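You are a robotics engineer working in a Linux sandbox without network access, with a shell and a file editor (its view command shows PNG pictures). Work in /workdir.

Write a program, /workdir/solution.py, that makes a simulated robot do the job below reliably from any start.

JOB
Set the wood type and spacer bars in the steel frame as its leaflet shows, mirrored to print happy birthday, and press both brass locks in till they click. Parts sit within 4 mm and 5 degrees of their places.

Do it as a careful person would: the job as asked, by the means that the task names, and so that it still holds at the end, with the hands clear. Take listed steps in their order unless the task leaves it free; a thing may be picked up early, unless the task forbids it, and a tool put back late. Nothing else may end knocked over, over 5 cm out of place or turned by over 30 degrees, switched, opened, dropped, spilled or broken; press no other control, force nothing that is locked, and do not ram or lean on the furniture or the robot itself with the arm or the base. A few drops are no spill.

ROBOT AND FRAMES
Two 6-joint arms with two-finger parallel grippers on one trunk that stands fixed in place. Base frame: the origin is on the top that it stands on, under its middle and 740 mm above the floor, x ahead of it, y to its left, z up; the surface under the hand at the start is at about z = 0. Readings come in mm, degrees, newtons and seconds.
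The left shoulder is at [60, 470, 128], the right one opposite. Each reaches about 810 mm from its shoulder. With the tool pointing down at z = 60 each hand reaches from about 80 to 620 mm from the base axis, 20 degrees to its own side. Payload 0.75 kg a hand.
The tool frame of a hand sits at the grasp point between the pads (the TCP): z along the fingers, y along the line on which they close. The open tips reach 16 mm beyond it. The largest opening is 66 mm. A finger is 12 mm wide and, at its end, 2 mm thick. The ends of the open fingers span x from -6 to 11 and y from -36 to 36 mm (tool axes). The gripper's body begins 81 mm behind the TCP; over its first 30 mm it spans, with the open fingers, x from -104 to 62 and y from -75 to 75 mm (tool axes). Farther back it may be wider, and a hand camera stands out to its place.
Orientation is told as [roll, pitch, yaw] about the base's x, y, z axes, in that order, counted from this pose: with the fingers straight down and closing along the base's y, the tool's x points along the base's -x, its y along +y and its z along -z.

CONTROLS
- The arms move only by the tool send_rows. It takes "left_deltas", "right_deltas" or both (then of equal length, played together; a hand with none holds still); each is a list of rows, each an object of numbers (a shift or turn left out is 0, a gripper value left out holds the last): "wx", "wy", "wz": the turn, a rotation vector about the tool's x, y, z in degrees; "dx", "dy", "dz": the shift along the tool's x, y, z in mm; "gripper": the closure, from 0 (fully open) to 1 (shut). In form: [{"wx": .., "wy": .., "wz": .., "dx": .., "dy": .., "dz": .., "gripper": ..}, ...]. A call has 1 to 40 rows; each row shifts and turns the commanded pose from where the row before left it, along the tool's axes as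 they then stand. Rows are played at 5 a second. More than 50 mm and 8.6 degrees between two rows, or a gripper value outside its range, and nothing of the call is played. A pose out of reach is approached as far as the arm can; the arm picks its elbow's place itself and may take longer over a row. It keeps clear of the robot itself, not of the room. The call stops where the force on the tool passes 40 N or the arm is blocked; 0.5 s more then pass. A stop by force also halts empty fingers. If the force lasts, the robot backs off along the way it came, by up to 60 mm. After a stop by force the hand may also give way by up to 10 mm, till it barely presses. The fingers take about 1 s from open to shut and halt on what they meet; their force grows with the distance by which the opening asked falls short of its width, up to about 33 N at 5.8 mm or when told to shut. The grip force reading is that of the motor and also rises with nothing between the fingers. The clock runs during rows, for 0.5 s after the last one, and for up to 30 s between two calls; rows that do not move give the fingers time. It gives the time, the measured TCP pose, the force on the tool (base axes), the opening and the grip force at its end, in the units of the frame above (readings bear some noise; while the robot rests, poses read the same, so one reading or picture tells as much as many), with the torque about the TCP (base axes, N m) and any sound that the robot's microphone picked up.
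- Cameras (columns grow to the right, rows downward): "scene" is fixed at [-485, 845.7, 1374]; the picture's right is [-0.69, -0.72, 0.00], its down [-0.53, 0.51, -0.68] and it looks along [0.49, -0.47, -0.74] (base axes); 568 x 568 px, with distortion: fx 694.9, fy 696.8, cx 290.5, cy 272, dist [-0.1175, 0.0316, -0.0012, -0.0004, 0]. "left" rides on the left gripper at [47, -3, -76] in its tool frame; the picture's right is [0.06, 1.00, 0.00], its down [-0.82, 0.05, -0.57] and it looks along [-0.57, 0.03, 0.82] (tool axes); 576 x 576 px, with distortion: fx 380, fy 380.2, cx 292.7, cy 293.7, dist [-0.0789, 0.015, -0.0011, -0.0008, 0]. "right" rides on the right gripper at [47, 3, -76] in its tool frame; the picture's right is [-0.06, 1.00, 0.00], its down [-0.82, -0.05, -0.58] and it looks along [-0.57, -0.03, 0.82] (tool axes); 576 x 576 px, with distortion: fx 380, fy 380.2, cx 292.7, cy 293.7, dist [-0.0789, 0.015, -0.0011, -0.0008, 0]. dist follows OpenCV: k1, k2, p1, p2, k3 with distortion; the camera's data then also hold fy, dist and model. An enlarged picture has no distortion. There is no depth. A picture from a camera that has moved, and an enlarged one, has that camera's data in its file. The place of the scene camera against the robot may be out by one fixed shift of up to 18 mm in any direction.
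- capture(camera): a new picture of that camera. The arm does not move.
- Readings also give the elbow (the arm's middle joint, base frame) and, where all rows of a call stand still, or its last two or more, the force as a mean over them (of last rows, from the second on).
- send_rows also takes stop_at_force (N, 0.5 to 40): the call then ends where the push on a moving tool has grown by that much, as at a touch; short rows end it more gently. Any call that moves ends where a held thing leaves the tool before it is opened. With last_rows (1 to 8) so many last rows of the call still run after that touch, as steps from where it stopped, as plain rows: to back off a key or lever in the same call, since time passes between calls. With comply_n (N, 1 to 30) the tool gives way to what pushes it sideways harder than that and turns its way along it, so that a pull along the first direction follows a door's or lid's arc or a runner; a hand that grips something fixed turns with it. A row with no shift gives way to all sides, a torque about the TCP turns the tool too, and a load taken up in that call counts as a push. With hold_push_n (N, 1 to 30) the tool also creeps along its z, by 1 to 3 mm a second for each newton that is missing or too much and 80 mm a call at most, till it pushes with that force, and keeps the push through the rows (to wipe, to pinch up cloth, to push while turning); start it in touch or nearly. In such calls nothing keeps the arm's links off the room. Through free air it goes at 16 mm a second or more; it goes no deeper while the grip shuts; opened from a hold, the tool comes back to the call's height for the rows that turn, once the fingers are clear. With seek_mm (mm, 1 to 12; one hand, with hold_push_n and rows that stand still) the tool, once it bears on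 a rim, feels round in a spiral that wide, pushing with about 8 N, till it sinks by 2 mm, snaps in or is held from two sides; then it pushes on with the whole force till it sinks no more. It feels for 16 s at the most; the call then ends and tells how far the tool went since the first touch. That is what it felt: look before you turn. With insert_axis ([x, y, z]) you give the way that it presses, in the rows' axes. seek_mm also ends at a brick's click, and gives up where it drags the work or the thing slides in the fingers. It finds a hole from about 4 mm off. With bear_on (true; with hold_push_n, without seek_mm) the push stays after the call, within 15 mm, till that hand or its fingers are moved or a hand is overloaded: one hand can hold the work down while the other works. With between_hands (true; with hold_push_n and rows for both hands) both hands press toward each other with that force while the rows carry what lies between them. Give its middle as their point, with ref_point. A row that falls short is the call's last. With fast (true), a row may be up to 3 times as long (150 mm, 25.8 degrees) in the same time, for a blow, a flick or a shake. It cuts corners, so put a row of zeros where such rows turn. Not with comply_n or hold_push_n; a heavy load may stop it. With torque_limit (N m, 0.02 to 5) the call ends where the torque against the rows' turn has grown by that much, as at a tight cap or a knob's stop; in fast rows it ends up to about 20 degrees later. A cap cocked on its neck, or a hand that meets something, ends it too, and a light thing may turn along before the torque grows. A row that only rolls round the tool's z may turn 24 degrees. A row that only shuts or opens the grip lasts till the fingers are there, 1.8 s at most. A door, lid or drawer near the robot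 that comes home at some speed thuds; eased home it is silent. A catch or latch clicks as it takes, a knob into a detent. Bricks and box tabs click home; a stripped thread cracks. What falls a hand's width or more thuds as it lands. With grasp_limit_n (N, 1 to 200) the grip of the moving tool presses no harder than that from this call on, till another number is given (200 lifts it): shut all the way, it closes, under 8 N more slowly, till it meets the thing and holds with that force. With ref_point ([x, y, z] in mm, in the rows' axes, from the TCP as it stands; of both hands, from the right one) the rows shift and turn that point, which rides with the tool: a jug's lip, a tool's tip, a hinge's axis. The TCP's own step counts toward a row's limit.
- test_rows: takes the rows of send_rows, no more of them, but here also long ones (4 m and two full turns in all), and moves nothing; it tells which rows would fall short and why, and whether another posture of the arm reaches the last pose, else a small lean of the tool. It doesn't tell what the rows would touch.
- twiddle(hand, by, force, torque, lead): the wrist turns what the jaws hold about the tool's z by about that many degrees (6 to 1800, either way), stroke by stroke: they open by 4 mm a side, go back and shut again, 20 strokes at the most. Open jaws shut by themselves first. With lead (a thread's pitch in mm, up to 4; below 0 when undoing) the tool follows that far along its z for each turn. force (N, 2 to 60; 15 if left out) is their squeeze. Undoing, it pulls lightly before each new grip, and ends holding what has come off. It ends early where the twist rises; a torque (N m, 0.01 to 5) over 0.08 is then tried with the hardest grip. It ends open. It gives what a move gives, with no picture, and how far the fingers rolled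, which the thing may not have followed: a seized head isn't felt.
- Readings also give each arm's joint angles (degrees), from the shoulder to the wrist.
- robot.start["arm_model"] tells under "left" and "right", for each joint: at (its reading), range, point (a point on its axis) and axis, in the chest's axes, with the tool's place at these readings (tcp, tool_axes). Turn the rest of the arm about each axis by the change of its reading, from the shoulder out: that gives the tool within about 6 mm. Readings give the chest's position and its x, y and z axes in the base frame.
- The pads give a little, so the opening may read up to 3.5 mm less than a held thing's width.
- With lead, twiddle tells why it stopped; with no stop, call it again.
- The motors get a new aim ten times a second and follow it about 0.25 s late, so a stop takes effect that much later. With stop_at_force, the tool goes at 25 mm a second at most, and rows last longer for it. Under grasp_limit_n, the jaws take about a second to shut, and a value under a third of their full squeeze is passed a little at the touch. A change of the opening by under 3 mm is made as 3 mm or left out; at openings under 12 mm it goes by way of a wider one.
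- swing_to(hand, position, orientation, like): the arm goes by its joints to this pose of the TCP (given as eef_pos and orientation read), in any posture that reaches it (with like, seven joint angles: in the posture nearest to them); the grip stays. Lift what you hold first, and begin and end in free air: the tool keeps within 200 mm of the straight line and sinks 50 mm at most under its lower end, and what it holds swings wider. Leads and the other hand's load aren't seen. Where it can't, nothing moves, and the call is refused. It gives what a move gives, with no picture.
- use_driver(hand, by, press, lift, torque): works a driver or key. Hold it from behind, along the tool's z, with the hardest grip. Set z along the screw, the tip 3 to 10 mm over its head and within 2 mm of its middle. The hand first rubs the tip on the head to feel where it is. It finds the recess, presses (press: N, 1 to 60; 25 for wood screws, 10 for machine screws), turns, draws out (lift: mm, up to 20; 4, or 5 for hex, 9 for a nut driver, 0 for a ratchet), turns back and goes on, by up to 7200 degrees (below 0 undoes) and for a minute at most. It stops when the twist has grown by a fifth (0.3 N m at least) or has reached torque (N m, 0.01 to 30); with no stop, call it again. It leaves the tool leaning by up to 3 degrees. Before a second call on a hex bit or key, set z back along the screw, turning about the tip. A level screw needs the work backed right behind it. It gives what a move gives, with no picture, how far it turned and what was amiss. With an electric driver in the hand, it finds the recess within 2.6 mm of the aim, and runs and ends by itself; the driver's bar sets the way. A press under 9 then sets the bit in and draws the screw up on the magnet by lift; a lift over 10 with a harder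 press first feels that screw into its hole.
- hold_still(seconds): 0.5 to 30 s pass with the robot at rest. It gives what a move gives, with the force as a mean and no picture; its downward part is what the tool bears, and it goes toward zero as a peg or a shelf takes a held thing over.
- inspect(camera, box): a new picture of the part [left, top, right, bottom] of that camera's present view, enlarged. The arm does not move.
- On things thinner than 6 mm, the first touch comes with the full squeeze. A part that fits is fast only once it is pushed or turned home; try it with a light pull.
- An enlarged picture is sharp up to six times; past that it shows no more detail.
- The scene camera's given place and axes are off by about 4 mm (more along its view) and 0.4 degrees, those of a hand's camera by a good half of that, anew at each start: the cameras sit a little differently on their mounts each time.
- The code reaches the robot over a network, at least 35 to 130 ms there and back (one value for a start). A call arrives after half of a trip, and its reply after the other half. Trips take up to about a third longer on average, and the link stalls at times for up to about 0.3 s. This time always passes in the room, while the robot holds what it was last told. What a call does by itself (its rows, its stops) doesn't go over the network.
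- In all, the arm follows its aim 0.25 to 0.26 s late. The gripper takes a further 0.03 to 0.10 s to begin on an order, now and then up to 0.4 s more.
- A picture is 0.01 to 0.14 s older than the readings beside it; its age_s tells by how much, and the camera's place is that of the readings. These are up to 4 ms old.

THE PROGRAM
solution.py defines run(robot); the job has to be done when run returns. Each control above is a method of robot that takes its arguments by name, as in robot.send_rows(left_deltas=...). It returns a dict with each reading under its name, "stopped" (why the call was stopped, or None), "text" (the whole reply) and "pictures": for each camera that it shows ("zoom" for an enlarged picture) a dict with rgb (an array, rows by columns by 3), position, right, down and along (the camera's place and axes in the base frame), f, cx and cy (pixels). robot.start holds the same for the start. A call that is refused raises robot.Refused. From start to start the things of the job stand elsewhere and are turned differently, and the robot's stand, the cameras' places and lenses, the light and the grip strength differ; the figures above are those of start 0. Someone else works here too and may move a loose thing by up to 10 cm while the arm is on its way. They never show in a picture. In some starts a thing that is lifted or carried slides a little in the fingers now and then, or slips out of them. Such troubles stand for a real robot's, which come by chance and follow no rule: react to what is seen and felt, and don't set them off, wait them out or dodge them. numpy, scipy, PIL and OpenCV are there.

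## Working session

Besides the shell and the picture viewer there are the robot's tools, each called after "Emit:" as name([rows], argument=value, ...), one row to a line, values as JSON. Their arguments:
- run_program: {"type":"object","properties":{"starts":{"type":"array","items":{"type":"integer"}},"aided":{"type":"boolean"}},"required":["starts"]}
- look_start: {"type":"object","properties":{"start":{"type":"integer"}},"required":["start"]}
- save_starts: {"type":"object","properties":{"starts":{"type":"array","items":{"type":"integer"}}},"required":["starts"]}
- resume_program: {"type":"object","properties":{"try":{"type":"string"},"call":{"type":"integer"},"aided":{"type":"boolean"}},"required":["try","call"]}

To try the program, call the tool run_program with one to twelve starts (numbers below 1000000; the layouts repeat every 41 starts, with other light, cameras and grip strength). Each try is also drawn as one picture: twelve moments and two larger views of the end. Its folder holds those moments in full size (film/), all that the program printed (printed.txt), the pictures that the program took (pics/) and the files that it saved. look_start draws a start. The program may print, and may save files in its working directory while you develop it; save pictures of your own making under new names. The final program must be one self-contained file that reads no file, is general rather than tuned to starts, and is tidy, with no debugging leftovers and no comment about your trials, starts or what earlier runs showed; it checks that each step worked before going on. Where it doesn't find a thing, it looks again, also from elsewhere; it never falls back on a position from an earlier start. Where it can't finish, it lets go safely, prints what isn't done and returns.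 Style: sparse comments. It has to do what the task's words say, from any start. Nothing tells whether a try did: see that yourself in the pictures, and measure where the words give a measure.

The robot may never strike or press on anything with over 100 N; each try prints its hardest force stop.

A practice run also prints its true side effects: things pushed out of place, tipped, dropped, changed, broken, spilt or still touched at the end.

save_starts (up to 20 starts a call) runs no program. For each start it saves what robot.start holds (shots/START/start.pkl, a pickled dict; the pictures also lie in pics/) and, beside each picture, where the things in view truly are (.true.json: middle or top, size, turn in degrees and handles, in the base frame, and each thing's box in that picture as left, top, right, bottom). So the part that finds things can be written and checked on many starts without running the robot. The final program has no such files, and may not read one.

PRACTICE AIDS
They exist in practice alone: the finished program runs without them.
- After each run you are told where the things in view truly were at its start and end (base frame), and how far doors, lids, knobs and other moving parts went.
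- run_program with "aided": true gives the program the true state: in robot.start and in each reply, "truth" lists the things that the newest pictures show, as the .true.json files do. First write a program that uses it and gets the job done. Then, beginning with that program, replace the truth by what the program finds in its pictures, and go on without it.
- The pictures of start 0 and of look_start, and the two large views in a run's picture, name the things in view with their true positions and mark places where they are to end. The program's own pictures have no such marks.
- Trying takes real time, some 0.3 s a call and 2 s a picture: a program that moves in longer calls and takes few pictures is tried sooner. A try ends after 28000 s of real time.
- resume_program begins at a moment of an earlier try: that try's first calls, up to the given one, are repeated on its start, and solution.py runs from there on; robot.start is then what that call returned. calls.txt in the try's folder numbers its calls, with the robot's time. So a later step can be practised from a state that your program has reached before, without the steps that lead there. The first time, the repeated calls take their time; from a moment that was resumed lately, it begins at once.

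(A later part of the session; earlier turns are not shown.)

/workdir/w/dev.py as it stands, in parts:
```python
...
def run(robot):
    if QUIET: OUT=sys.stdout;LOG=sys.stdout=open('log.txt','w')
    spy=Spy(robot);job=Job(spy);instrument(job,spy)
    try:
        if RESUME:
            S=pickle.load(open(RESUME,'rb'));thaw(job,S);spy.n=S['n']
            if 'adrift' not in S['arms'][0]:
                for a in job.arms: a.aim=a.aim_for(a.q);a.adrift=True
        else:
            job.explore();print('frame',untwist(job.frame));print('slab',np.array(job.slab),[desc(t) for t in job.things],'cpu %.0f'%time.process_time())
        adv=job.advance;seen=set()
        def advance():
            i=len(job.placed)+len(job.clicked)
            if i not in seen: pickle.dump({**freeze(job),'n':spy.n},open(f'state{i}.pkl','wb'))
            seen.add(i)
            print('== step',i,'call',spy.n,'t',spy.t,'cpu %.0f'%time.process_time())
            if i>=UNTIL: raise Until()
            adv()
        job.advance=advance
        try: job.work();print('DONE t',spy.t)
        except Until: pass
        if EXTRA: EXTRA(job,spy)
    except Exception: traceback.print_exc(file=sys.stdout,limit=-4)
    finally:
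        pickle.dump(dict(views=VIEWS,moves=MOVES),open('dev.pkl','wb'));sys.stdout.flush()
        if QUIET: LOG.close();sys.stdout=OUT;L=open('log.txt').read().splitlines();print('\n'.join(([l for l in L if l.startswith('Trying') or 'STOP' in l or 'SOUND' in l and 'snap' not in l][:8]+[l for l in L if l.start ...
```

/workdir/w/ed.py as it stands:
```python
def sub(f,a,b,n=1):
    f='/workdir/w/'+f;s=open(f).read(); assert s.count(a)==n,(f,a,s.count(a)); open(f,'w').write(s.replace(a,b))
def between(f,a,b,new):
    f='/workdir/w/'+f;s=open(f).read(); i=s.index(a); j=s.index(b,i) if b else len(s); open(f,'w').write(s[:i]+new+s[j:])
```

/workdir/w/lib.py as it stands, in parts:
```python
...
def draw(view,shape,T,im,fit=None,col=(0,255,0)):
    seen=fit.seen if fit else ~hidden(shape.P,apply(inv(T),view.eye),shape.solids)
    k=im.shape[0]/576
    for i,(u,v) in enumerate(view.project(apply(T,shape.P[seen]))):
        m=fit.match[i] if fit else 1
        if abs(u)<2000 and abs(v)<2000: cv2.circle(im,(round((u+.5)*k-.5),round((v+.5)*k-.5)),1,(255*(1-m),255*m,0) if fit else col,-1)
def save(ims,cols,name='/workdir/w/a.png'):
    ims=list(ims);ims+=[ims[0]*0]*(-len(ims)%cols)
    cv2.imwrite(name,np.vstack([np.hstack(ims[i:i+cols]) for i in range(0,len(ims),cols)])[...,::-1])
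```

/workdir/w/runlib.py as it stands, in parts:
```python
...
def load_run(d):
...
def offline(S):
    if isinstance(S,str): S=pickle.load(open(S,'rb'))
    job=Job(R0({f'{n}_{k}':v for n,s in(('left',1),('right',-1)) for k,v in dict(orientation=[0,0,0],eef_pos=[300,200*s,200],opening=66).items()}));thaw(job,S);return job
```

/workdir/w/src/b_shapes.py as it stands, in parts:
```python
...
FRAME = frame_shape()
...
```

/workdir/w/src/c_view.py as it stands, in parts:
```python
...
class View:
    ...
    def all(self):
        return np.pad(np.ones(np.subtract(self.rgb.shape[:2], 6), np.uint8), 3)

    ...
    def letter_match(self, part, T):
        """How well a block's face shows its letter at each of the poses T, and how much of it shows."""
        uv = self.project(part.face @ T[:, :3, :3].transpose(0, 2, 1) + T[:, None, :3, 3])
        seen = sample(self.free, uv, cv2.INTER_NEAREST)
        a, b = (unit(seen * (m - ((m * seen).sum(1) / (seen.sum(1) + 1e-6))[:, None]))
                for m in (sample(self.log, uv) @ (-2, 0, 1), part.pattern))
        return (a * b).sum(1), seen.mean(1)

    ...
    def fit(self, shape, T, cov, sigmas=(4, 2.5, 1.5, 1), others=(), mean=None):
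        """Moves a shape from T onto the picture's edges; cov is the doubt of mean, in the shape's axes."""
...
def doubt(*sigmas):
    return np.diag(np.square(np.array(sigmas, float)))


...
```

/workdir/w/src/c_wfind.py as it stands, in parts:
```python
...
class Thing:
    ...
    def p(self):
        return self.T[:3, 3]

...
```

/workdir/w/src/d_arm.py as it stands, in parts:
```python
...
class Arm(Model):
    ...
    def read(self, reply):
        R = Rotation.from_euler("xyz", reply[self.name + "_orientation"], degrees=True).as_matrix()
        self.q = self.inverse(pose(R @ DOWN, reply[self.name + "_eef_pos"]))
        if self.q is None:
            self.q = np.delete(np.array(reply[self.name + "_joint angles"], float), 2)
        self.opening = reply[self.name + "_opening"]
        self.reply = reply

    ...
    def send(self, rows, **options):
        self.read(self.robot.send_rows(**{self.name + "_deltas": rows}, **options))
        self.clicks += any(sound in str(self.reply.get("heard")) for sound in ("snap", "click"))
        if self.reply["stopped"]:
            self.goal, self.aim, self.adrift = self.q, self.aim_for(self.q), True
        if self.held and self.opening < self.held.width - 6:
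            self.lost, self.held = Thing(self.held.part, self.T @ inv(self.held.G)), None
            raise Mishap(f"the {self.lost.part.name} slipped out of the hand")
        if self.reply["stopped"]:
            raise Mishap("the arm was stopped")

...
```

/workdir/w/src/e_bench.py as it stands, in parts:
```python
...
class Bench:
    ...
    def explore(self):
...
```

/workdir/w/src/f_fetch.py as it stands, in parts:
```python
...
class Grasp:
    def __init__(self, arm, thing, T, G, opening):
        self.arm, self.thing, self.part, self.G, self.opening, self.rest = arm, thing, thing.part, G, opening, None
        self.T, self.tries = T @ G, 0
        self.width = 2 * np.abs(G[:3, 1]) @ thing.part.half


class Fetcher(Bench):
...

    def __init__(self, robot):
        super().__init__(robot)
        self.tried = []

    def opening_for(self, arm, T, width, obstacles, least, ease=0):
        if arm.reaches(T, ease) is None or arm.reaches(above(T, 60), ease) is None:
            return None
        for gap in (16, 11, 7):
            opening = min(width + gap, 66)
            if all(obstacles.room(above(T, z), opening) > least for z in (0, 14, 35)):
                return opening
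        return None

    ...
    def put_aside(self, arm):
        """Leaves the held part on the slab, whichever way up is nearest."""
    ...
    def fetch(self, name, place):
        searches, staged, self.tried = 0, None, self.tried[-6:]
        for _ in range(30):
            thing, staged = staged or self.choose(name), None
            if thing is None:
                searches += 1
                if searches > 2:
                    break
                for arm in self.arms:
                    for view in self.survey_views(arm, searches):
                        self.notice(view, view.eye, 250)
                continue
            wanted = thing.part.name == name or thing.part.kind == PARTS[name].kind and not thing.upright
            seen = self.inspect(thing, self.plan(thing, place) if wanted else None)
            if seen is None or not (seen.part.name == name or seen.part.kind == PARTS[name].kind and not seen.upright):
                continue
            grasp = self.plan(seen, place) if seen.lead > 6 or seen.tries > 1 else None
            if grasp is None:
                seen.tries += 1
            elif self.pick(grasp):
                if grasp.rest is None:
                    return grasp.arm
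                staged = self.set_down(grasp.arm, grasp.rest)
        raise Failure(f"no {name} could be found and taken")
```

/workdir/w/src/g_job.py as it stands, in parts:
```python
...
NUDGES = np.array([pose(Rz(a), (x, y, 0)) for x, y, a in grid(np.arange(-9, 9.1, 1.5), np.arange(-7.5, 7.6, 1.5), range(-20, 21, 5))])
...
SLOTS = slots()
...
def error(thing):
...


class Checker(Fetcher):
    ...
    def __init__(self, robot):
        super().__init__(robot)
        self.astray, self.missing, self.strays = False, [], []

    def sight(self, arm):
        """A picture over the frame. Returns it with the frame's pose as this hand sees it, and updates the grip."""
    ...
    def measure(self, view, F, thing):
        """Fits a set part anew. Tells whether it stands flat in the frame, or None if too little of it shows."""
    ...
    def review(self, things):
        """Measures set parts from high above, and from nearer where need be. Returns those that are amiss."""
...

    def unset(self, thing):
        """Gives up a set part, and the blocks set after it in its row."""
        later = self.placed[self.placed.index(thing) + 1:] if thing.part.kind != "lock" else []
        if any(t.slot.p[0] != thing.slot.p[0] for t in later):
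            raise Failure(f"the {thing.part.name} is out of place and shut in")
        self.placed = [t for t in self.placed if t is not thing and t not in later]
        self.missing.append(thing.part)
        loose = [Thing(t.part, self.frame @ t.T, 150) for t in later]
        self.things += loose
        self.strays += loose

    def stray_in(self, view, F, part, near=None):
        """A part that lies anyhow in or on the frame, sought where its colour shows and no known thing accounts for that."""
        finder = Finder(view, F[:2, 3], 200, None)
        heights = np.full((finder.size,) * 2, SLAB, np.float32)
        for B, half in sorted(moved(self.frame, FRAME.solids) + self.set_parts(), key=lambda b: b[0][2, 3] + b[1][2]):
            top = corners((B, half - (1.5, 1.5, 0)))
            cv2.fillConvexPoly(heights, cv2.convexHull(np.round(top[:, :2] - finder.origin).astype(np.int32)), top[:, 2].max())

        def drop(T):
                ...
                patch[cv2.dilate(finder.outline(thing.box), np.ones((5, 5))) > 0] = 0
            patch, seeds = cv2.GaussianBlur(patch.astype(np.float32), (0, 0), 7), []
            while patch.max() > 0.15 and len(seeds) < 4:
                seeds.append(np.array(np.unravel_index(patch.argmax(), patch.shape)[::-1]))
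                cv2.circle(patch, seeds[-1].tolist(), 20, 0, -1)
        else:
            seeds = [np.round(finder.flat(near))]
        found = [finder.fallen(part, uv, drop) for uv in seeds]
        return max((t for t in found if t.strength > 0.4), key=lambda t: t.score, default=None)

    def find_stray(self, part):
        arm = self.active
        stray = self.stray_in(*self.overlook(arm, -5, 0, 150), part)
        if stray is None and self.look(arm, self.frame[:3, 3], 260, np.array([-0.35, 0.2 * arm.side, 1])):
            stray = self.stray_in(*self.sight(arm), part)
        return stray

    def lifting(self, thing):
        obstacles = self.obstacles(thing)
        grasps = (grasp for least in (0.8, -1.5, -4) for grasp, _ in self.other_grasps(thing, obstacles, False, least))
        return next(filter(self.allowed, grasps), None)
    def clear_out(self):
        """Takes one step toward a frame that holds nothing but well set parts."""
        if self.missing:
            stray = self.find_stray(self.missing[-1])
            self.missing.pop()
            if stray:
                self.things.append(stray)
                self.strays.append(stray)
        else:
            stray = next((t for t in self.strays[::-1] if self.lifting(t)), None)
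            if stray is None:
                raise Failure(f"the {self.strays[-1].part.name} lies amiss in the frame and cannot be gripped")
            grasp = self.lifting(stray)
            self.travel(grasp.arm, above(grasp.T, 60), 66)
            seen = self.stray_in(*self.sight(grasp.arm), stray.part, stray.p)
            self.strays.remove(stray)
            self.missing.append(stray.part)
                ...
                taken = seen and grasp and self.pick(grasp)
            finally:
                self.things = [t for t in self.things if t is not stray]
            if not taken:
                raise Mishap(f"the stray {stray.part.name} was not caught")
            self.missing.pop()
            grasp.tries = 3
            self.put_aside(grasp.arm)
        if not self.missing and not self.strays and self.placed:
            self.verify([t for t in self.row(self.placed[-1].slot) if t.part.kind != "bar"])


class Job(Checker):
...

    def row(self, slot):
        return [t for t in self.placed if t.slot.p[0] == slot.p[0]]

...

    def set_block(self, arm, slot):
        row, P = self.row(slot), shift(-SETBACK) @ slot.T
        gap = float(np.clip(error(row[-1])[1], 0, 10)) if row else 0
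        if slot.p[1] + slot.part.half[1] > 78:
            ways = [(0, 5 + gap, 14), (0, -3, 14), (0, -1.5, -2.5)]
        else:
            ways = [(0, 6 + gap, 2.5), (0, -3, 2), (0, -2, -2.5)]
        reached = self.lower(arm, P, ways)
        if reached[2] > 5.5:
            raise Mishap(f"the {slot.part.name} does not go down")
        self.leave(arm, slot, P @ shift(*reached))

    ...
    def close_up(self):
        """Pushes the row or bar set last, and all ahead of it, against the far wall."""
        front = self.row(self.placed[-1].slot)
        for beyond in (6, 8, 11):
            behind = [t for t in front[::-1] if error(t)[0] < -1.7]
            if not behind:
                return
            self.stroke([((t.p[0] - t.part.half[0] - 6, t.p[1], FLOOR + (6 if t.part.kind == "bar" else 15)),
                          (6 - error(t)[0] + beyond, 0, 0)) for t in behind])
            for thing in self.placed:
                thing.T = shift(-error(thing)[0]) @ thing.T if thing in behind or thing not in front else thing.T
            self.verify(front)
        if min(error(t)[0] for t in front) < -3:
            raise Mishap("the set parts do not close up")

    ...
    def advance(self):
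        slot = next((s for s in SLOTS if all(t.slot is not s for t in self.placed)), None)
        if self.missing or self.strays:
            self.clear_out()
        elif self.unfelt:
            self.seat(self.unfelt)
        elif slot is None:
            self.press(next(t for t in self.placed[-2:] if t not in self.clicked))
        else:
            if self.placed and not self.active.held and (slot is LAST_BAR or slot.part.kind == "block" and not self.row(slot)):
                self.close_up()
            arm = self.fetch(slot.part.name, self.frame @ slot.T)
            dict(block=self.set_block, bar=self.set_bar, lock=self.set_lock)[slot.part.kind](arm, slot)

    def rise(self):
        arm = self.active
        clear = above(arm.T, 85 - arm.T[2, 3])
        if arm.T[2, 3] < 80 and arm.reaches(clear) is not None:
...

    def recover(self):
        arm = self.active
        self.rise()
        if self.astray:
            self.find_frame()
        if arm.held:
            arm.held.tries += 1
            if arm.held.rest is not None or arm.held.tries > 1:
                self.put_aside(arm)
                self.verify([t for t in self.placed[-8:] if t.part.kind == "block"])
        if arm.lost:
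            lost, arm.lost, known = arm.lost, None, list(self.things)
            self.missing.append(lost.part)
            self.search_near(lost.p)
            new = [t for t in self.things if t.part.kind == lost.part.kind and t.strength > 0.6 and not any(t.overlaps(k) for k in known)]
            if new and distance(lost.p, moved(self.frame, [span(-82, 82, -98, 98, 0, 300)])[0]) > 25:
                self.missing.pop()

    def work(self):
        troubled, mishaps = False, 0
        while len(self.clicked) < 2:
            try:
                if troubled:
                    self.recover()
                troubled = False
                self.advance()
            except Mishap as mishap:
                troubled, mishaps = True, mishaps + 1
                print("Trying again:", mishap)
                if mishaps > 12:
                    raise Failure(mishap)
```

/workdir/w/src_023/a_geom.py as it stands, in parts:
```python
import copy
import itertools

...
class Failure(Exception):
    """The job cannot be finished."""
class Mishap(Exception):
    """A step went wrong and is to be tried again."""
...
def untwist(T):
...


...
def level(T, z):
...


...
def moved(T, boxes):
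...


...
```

View /workdir/w/a.png

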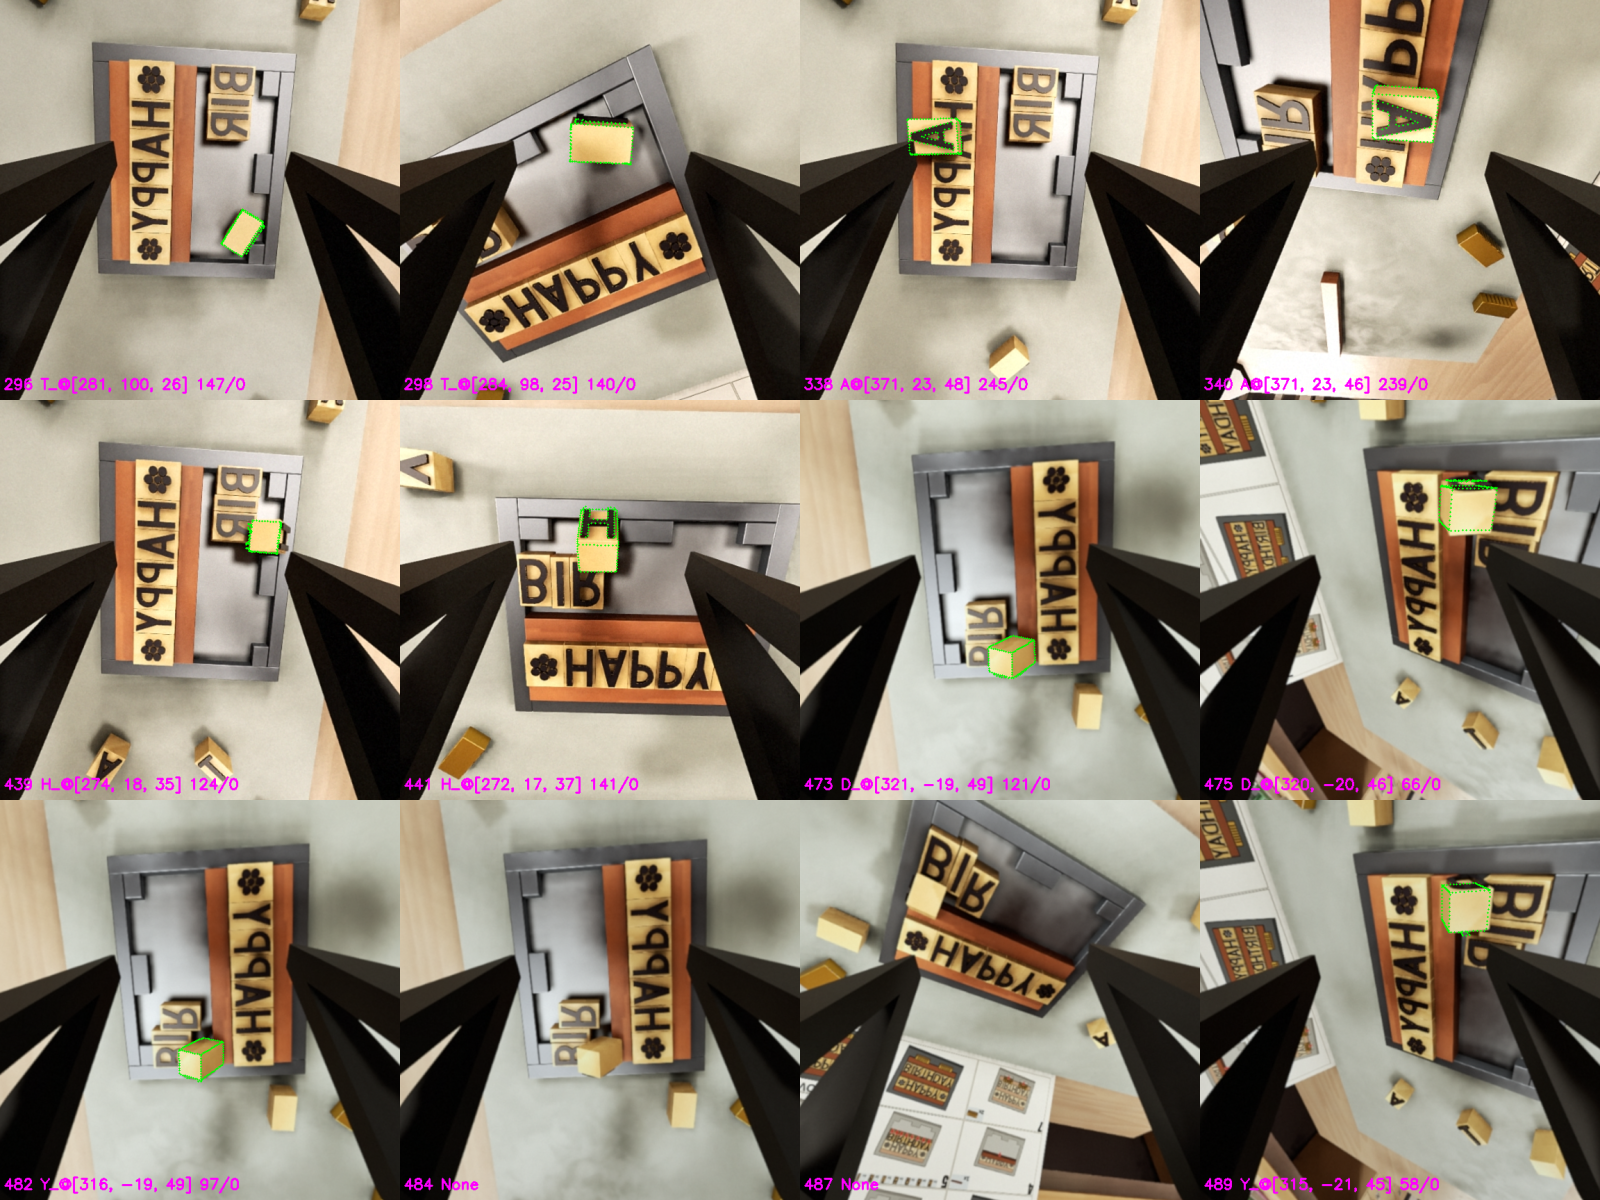

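```bash
cd /workdir/w; cat > e1.py <<'E'
from ed import *
sub('src/f_fetch.py','''        searches, staged, self.tried = 0, None, self.tried[-6:]
''','''        """Returns the arm that holds the named part, ready to be set in its place, or None."""
        if self.active.held:
            return self.active
        searches, staged, self.tried = 0, None, self.tried[-6:]
''')
sub('src/f_fetch.py','''        raise Failure(f"no {name} could be found and taken")
''','''        return None
''')
sub('src/d_arm.py','''        self.read(self.robot.send_rows(**{self.name + "_deltas": rows}, **options))
''','''        try:
            self.read(self.robot.send_rows(**{self.name + "_deltas": rows}, **options))
        except self.robot.Refused as reason:
            raise Mishap(f"a move was refused: {reason}")
''')
f='src/g_job.py'
sub(f,'''        self.astray, self.missing, self.strays = False, [], []
''','''        self.astray, self.unfelt = False, None
        self.missing, self.strays, self.clicked = [], [], []
''')
sub(f,'''    def __init__(self, robot):
        super().__init__(robot)
        self.clicked, self.unfelt = [], None

''','')
between(f,'''    def row(self, slot):''','''    def set_block(''','')
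between(f,'''    def unset(self, thing):''','''    def stray_in(''','''    def row(self, slot=None):
        """The set parts in a slot's row; by default, in the row begun last."""
        return [t for t in self.placed if t.slot.p[0] == (slot or self.placed[-1].slot).p[0]]

    def verify(self, things):
        for thing in self.review([t for t in things if t not in self.clicked]):
            if thing.part.kind == "bar":
                self.unfelt = thing
            else:
                self.unset(thing)
            raise Mishap(f"the {thing.part.name} does not stand as it should")

    def unset(self, thing):
        """Gives up a set part, and the blocks set after it in its row."""
        later = self.placed[self.placed.index(thing) + 1:] if thing.part.kind == "block" else []
        self.placed = [t for t in self.placed if t is not thing and t not in later]
        self.missing.append(thing.part)
        loose = [Thing(t.part, self.frame @ t.T, 150) for t in later]
        self.things += loose
        self.strays += loose

''')
sub(f,'''if t.strength > 0.4), key''','''if t.strength > (0.4 if near is None else 0.25)), key''')
sub(f,'''            stray = self.stray_in(*self.sight(arm), part)
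        return stray
''','''            stray = self.stray_in(*self.sight(arm), part)
        if stray:
            self.things.append(stray)
            self.strays.append(stray)
        return stray
''')
sub(f,'''            stray = self.find_stray(self.missing[-1])
            self.missing.pop()
            if stray:
                self.things.append(stray)
                self.strays.append(stray)
''','''            self.find_stray(self.missing[-1])
            self.missing.pop()
''')
sub(f,'''        if not self.missing and not self.strays and self.placed:
            self.verify([t for t in self.row(self.placed[-1].slot) if t.part.kind != "bar"])
''','''        if not self.missing and not self.strays:
            self.verify(self.row())
''')
sub(f,"front = self.row(self.placed[-1].slot)","front = self.row()")
sub(f,"self.verify([t for t in self.placed[-8:] if t.part.kind == \"block\"])","self.verify([] if self.missing or self.strays else self.row())")
sub(f,'''        if self.missing or self.strays:
            self.clear_out()''','''        if self.slab is None:
            self.explore()
        elif self.missing or self.strays:
            self.clear_out()''')
sub(f,'''            dict(block=self.set_block, bar=self.set_bar, lock=self.set_lock)[slot.part.kind](arm, slot)
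''','''            if arm:
                dict(block=self.set_block, bar=self.set_bar, lock=self.set_lock)[slot.part.kind](arm, slot)
            elif not self.find_stray(slot.part):
                raise Failure(f"no {slot.part.name} could be found and taken")
''')
sub(f,'mishaps > 12','mishaps > 20')
open('/workdir/w/'+f,'a').write('''
    def withdraw(self):
        """Leaves the hands empty and clear."""
        for _ in range(3):
            with contextlib.suppress(Mishap, Failure):
                self.rise()
                if self.active.held:
                    self.put_aside(self.active)
                    self.rise()
                return

    def shortcomings(self):
        """What is not done, after a last look at the frame."""
        out = [f"the {s.part.name} is not set" for s in SLOTS if all(t.slot is not s for t in self.placed)]
        out += ["a lock has not clicked"] * (2 - len(self.clicked))
        try:
            amiss = self.review(self.placed)
        except Mishap as mishap:
            return out + [f"the last check failed: {mishap}"]
        amiss += [t for t in self.placed if t not in amiss and (norm(error(t)[:2]) > 4 or abs(error(t)[5]) > 5)]
        return out + [f"the {t.part.name} looks out of place" for t in amiss]


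def run(robot):
    job = Job(robot)
    try:
        job.work()
    except Exception as reason:
        print("Stopped:", reason)
    job.withdraw()
    left = job.shortcomings()
    print("Not done: " + "; ".join(left) if left else "The type is set and both locks have clicked.")
''')
sub('src/a_geom.py','import copy\n','import contextlib\nimport copy\n')
sub('dev.py',"        try: job.work();print('DONE t',spy.t)\n","        try: job.work();job.withdraw();print('DONE t',spy.t,job.shortcomings())\n")
E
python3 e1.py; cat > t_x.py <<'E'
exec(open('runlib.py').read())
V,_=load_run('../runs/025_start1')
v=V[585];job=offline(V[574].state);arm=job.active;arm.view=lambda:v
job.arms=[a for a in job.arms];_,F=job.sight(arm)
im=cv2.resize(v.rgb,None,fx=2,fy=2)
for t in job.placed:
    if t.part.kind=='block':
        T=F@level(t.T,t.slot.p[2]);m,s=v.letter_match(t.part,T@NUDGES);T=T@NUDGES[m.argmax()]
        others=[Thing(o.part,F@o.T).box for o in job.placed if o is not t]+moved(F,FRAME.solids)
        f=v.fit(t.part,T,doubt(1,1,.2,.3,.3,3),(2,1.5,1,1),others)
        print(t.part.name,'%.2f'%m.max(),untwist(inv(F@t.slot.T)@T)[[0,1,5]],untwist(inv(F@t.slot.T)@f.T)[[0,1,5]],'%.2f'%f.quality,end=' | ')
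    print(job.measure(v,F,t),error(t)[[0,1,5]],'%.2f'%t.quality)
    draw(v,t.part,F@t.T,im)
save([im],1)
E
python3 t_x.py
```

```text
True [1.19 0.36 0.11] 0.52
flower 0.85 [-0.    0.32  0.35] [-0.06  0.78 -0.17] 0.67 | True [-0.09  0.85 -0.42] 0.64
H 0.93 [0.04 1.6  1.45] [-0.14  1.31  0.49] 0.81 | True [-0.16  1.31  0.58] 0.78
A 0.88 [-0.01  1.64  0.5 ] [-0.22  1.47  0.68] 0.71 | True [-0.27  1.46  0.61] 0.69
P 0.92 [-0.    1.71  0.16] [-0.38  1.18  0.46] 0.66 | True [-0.07  3.61  0.63] 0.53
P 0.95 [-0.5   1.16 -1.33] [-0.41  1.06 -0.28] 0.80 | True [-0.41  1.06 -0.37] 0.74
Y 0.93 [0.   1.06 0.49] [-0.35  1.19  0.53] 0.82 | True [-0.4   1.21  0.44] 0.70
flower 0.85 [0.   0.67 0.4 ] [-0.44  1.34  0.02] 0.72 | True [-0.41  1.55 -0.6 ] 0.68
True [-0.43  0.5   0.2 ] 0.88
B 0.90 [-0.5   0.78 -0.62] [-0.26  1.15 -0.62] 0.70 | True [-0.26  1.14 -0.63] 0.70
I 0.97 [-0.4   0.31  0.75] [-0.18  0.09  0.19] 0.73 | True [-0.17  0.14  0.35] 0.70
R 0.95 [-0.43  0.15 -0.08] [-0.27  0.13  0.1 ] 0.80 | True [-0.27  0.13  0.11] 0.80
T 0.96 [-0.42 -0.22 -0.07] [-0.38 -0.23  0.52] 0.75 | True [-0.38 -0.24  0.54] 0.75
H 0.95 [-0.38 -0.08 -0.14] [-0.46 -0.07  0.06] 0.70 | True [-0.46 -0.07  0.07] 0.70
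D 0.93 [-0.47  0.2  -0.01] [-0.51  0.1   0.05] 0.84 | True [-0.51  0.11  0.01] 0.84
A 0.90 [-0.51 -0.29  0.02] [-0.55 -0.24  0.26] 0.85 | True [-0.56 -0.24  0.29] 0.85
Y 0.90 [-0.58  1.01 -0.01] [-0.74  1.22  0.51] 0.78 | True [-0.74  1.23  0.46] 0.78
True [-1.46  0.46  0.31] 0.69
True [ 0.84 -0.87  0.42] 0.64
True [ 0.4  -0.63  0.09] 0.72
```

View /workdir/w/a.png

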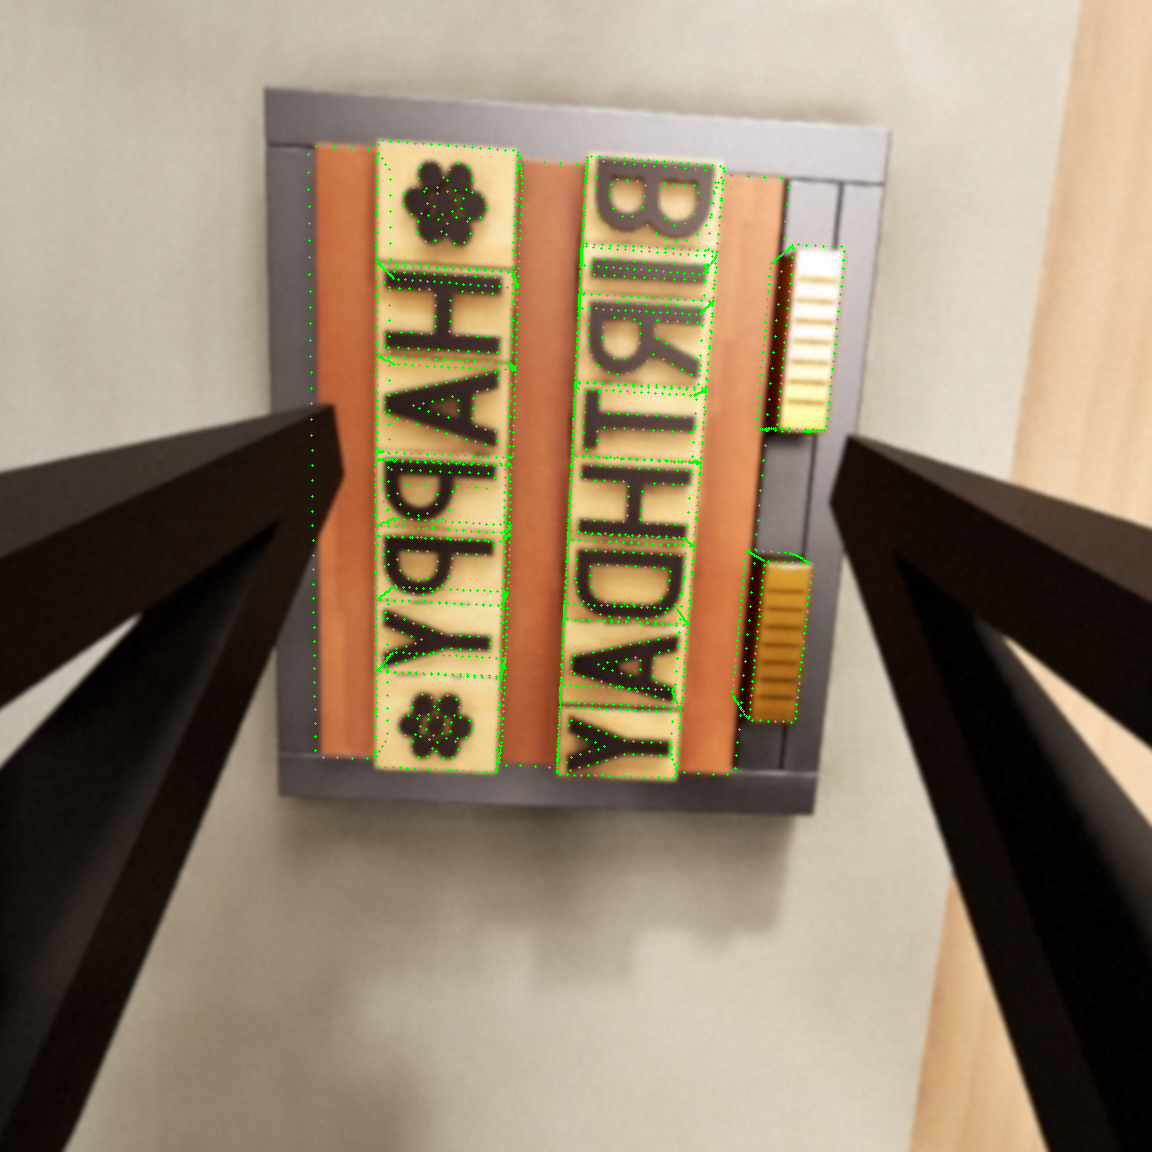

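```bash
cd /workdir/w; wc -l src/*.py; cat build.py; cat cfg.py; cat dev.py
```

```text
  129 src/a_geom.py
  132 src/b_shapes.py
  177 src/c_view.py
  243 src/c_wfind.py
  257 src/d_arm.py
  265 src/e_bench.py
  290 src/f_fetch.py
  428 src/g_job.py
 1921 total
import glob,sys
s=''.join(open(f).read() for f in sorted(glob.glob('/workdir/w/src/*.py')))
for f in sys.argv[1:]: s+='\n'+open(f).read()
open('/workdir/solution.py','w').write(s)
RESUME='/workdir/runs/023_start2/state12.pkl';UNTIL=0;QUIET=False
def EXTRA(job,spy):
    global UNTIL
    UNTIL=99
    rng=np.random.default_rng(1)
    for k in range(6):
      try:
        name=['T','A','bar','H','Y','D'][k]
        arm=job.fetch(name,job.frame@next(s for s in SLOTS[12:] if s.part.name==name).T)
        x,y=rng.uniform(-75,60),rng.uniform(-80,80)
        T=job.frame@pose(Rz(rng.uniform(-40,40))@Ry(rng.uniform(-12,12))@leaning(arm.side,rng.uniform(10,35)),(x,y,rng.uniform(60,85)))
        job.travel(arm,T);print('DROP',name,round(x),round(y),spy.n)
        arm.lost,arm.held=Thing(arm.held.part,arm.T@inv(arm.held.G)),None
        arm.glide([66,arm.T])
        job.recover()
        for _ in range(8):
            if job.missing or job.strays:
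                try: job.clear_out()
                except Mishap as m: print('Mishap',m);job.recover()
                print('   missing',[p.name for p in job.missing],'strays',[(desc(t),t.T[2,:3].round(2)) for t in job.strays],'placed',len(job.placed))
      except Mishap as m: print('MISHAP',m);job.recover()
import pickle,copyreg,time,os,sys,traceback
np.set_printoptions(precision=1,suppress=True,linewidth=200)
def _part(n): return PARTS[n]
class Spy:
    def __init__(s,r): s.r=r;s.n=0;s.Refused=r.Refused;s.start=r.start;s.t=r.start.get('t',0)
    def __getattr__(s,k):
        f=getattr(s.r,k)
        def g(**kw):
            s.n+=1;out=f(**kw);s.t=out.get('t',s.t)
            if out.get('stopped'): print('  STOP',s.n,out['stopped'])
            for key in out:
                if 'sound' in key or 'hear' in key: print('  SOUND',s.n,key,out[key])
            return out
        return g
def freeze(job):
    def th(t): return None if t is None else {**t.__dict__,'part':t.part.name,'slot':None if t.slot is None else SLOTS.index(t.slot)}
    d={k:v for k,v in job.__dict__.items() if k in('frame','slab','tried','astray')}
    return dict(d=d,things=[th(t) for t in job.things],placed=[th(t) for t in job.placed],active=job.active and job.active.name,
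      missing=[p.name for p in job.missing],strays=[job.things.index(t) for t in job.strays if t in job.things],clicked=[job.placed.index(t) for t in job.clicked],unfelt=job.unfelt is not None,
      arms=[{**{k:v for k,v in a.__dict__.items() if k not in('robot','reply')},'held':a.held and dict(part=a.held.part.name,G=a.held.G,width=a.held.width,rest=a.held.rest),'lost':th(getattr(a,'lost',None))} for a in job.arms])
def thaw(job,S):
    def th(d):
        if d is None: return None
        t=Thing(PARTS[d['part']],d['T']);t.__dict__.update({k:v for k,v in d.items() if k!='part'});t.slot=None if t.slot is None else SLOTS[t.slot];return t
    job.__dict__.update(S['d']);job.things=[th(d) for d in S['things']];job.placed=[th(d) for d in S['placed']]
    for t,s in zip(job.placed,SLOTS): t.slot=t.slot or s
    job.missing=[PARTS[n] for n in S.get('missing',[])];job.strays=[job.things[i] for i in S.get('strays',[])];job.clicked=[job.placed[i] for i in S.get('clicked',[])]
    job.unfelt=job.placed[-1] if S.get('unfelt') else None
    for a,d in zip(job.arms,S['arms']): 
        a.__dict__.update(d);a.lost=th(d.get('lost'));h=d['held']
        if h: a.held=Grasp(a,Thing(PARTS[h['part']],np.eye(4)),np.eye(4),h.get('G',h.get('T')),66);a.held.rest=h.get('rest');a.held.thing.score=150
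    job.active=next((a for a in job.arms if a.name==S['active']),None)
VIEWS={};MOVES=[]
def desc(t): return f'{t.part.name}{"" if t.upright else "_"}@{t.p.round().astype(int).tolist()} {t.score:.0f}/{t.lead:.0f}'
def instrument(job,spy):
    def wrap(cls,name,post):
        f=getattr(cls,name)
        def g(self,*a,**k):
            out=f(self,*a,**k);post(self,out,*a,**k);return out
        setattr(cls,name,g)
    def pv(arm,v): VIEWS[spy.n]=dict(T=v.T,tool=v.tool,op=arm.opening,arm=arm.name,state=freeze(job));v.n=spy.n
    wrap(Arm,'view',pv)
    f0=Arm.follow
    def fo(arm,qs,*a,**k):
        g0,a0=arm.goal,arm.q;out=f0(arm,qs,*a,**k);MOVES.append((spy.n,arm.name,g0,a0,np.array(qs),arm.q,k.get('touching',False),arm.held is not None));return out
    Arm.follow=fo
    wrap(Job,'inspect',lambda j,o,t,g:print(f'  [{spy.n}] inspect',desc(t),'->',o and desc(o)))
    wrap(Job,'pick',lambda j,o,g:print(f'  [{spy.n}] pick',g.arm.name,o,'open %.1f/%.1f'%(g.arm.opening,g.width),'tilt %.0f'%np.degrees(np.arcsin(g.T[2,0])),'q',g.arm.q.round(),'' if g.rest is None else f'rest {g.rest[:3,3]}'))
    def ps(j,o,a):
        j.F=o[1];print(f'  [{spy.n}] sight F',untwist(o[1]),a.held and f'G {untwist(inv(pose(leaning(a.side,25)))@pose(a.held.G[:3,:3]))[3:]} pad {apply(a.held.G,(3.8,0,11))} q{a.held.quality:.2f}')
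    wrap(Job,'sight',ps)
    wrap(Job,'measure',lambda j,o,v,F,t:(o is not None and (not o or t is j.placed[-1] or np.abs(error(t)[[0,1,5]]).max()>1.7 and t.slot.p[0]>j.placed[-1].slot.p[0] or VERBOSE)) and print('      meas',t.part.name,o,error(t)[[0,1,5]],'q%.2f'%t.quality))
    wrap(Job,'stroke',lambda j,o,s,*a:print(f'  [{spy.n}] stroke',len(s),j.active.name,np.array(o)))
    wrap(Job,'stray_in',lambda j,o,v,F,p,*a:print(f'  [{spy.n}] stray_in',p.name,o and (desc(o),o.T[2,:3].round(2),round(o.quality,2))))
    def pg(arm,o,path,*a,touching=False,**k):
        F=getattr(job,'F',None)
        if touching and F is not None and not np.isscalar(path[-1]) and norm(path[-1][:2,3]-F[:2,3])<105:
            slot=next((s for s in SLOTS if all(t.slot is not s for t in job.placed)),None)
            M=(lambda T:untwist(inv(F@slot.T)@T@inv(arm.held.G))) if arm.held and slot else (lambda T:apply(inv(F)@T,(0,0,16)))
            print('     ',M(path[-1]).round(1),'->',M(arm.T).round(1),'' if arm.held else arm.reply[arm.name+'_wrist_force'])
    wrap(Arm,'glide',pg)
VERBOSE=False
class Until(Exception): pass
def run(robot):
    if QUIET: OUT=sys.stdout;LOG=sys.stdout=open('log.txt','w')
    spy=Spy(robot);job=Job(spy);instrument(job,spy)
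    try:
        if RESUME:
            S=pickle.load(open(RESUME,'rb'));thaw(job,S);spy.n=S['n']
            if 'adrift' not in S['arms'][0]:
                for a in job.arms: a.aim=a.aim_for(a.q);a.adrift=True
        else:
            job.explore();print('frame',untwist(job.frame));print('slab',np.array(job.slab),[desc(t) for t in job.things],'cpu %.0f'%time.process_time())
        adv=job.advance;seen=set()
        def advance():
            i=len(job.placed)+len(job.clicked)
            if i not in seen: pickle.dump({**freeze(job),'n':spy.n},open(f'state{i}.pkl','wb'))
            seen.add(i)
            print('== step',i,'call',spy.n,'t',spy.t,'cpu %.0f'%time.process_time())
            if i>=UNTIL: raise Until()
            adv()
        job.advance=advance
        try: job.work();job.withdraw();print('DONE t',spy.t,job.shortcomings())
        except Until: pass
        if EXTRA: EXTRA(job,spy)
    except Exception: traceback.print_exc(file=sys.stdout,limit=-4)
    finally:
        pickle.dump(dict(views=VIEWS,moves=MOVES),open('dev.pkl','wb'));sys.stdout.flush()
        if QUIET: LOG.close();sys.stdout=OUT;L=open('log.txt').read().splitlines();print('\n'.join(([l for l in L if l.startswith('Trying') or 'STOP' in l or 'SOUND' in l and 'snap' not in l][:8]+[l for l in L if l.startswith('==')][-1:]+L[-1:])))
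```

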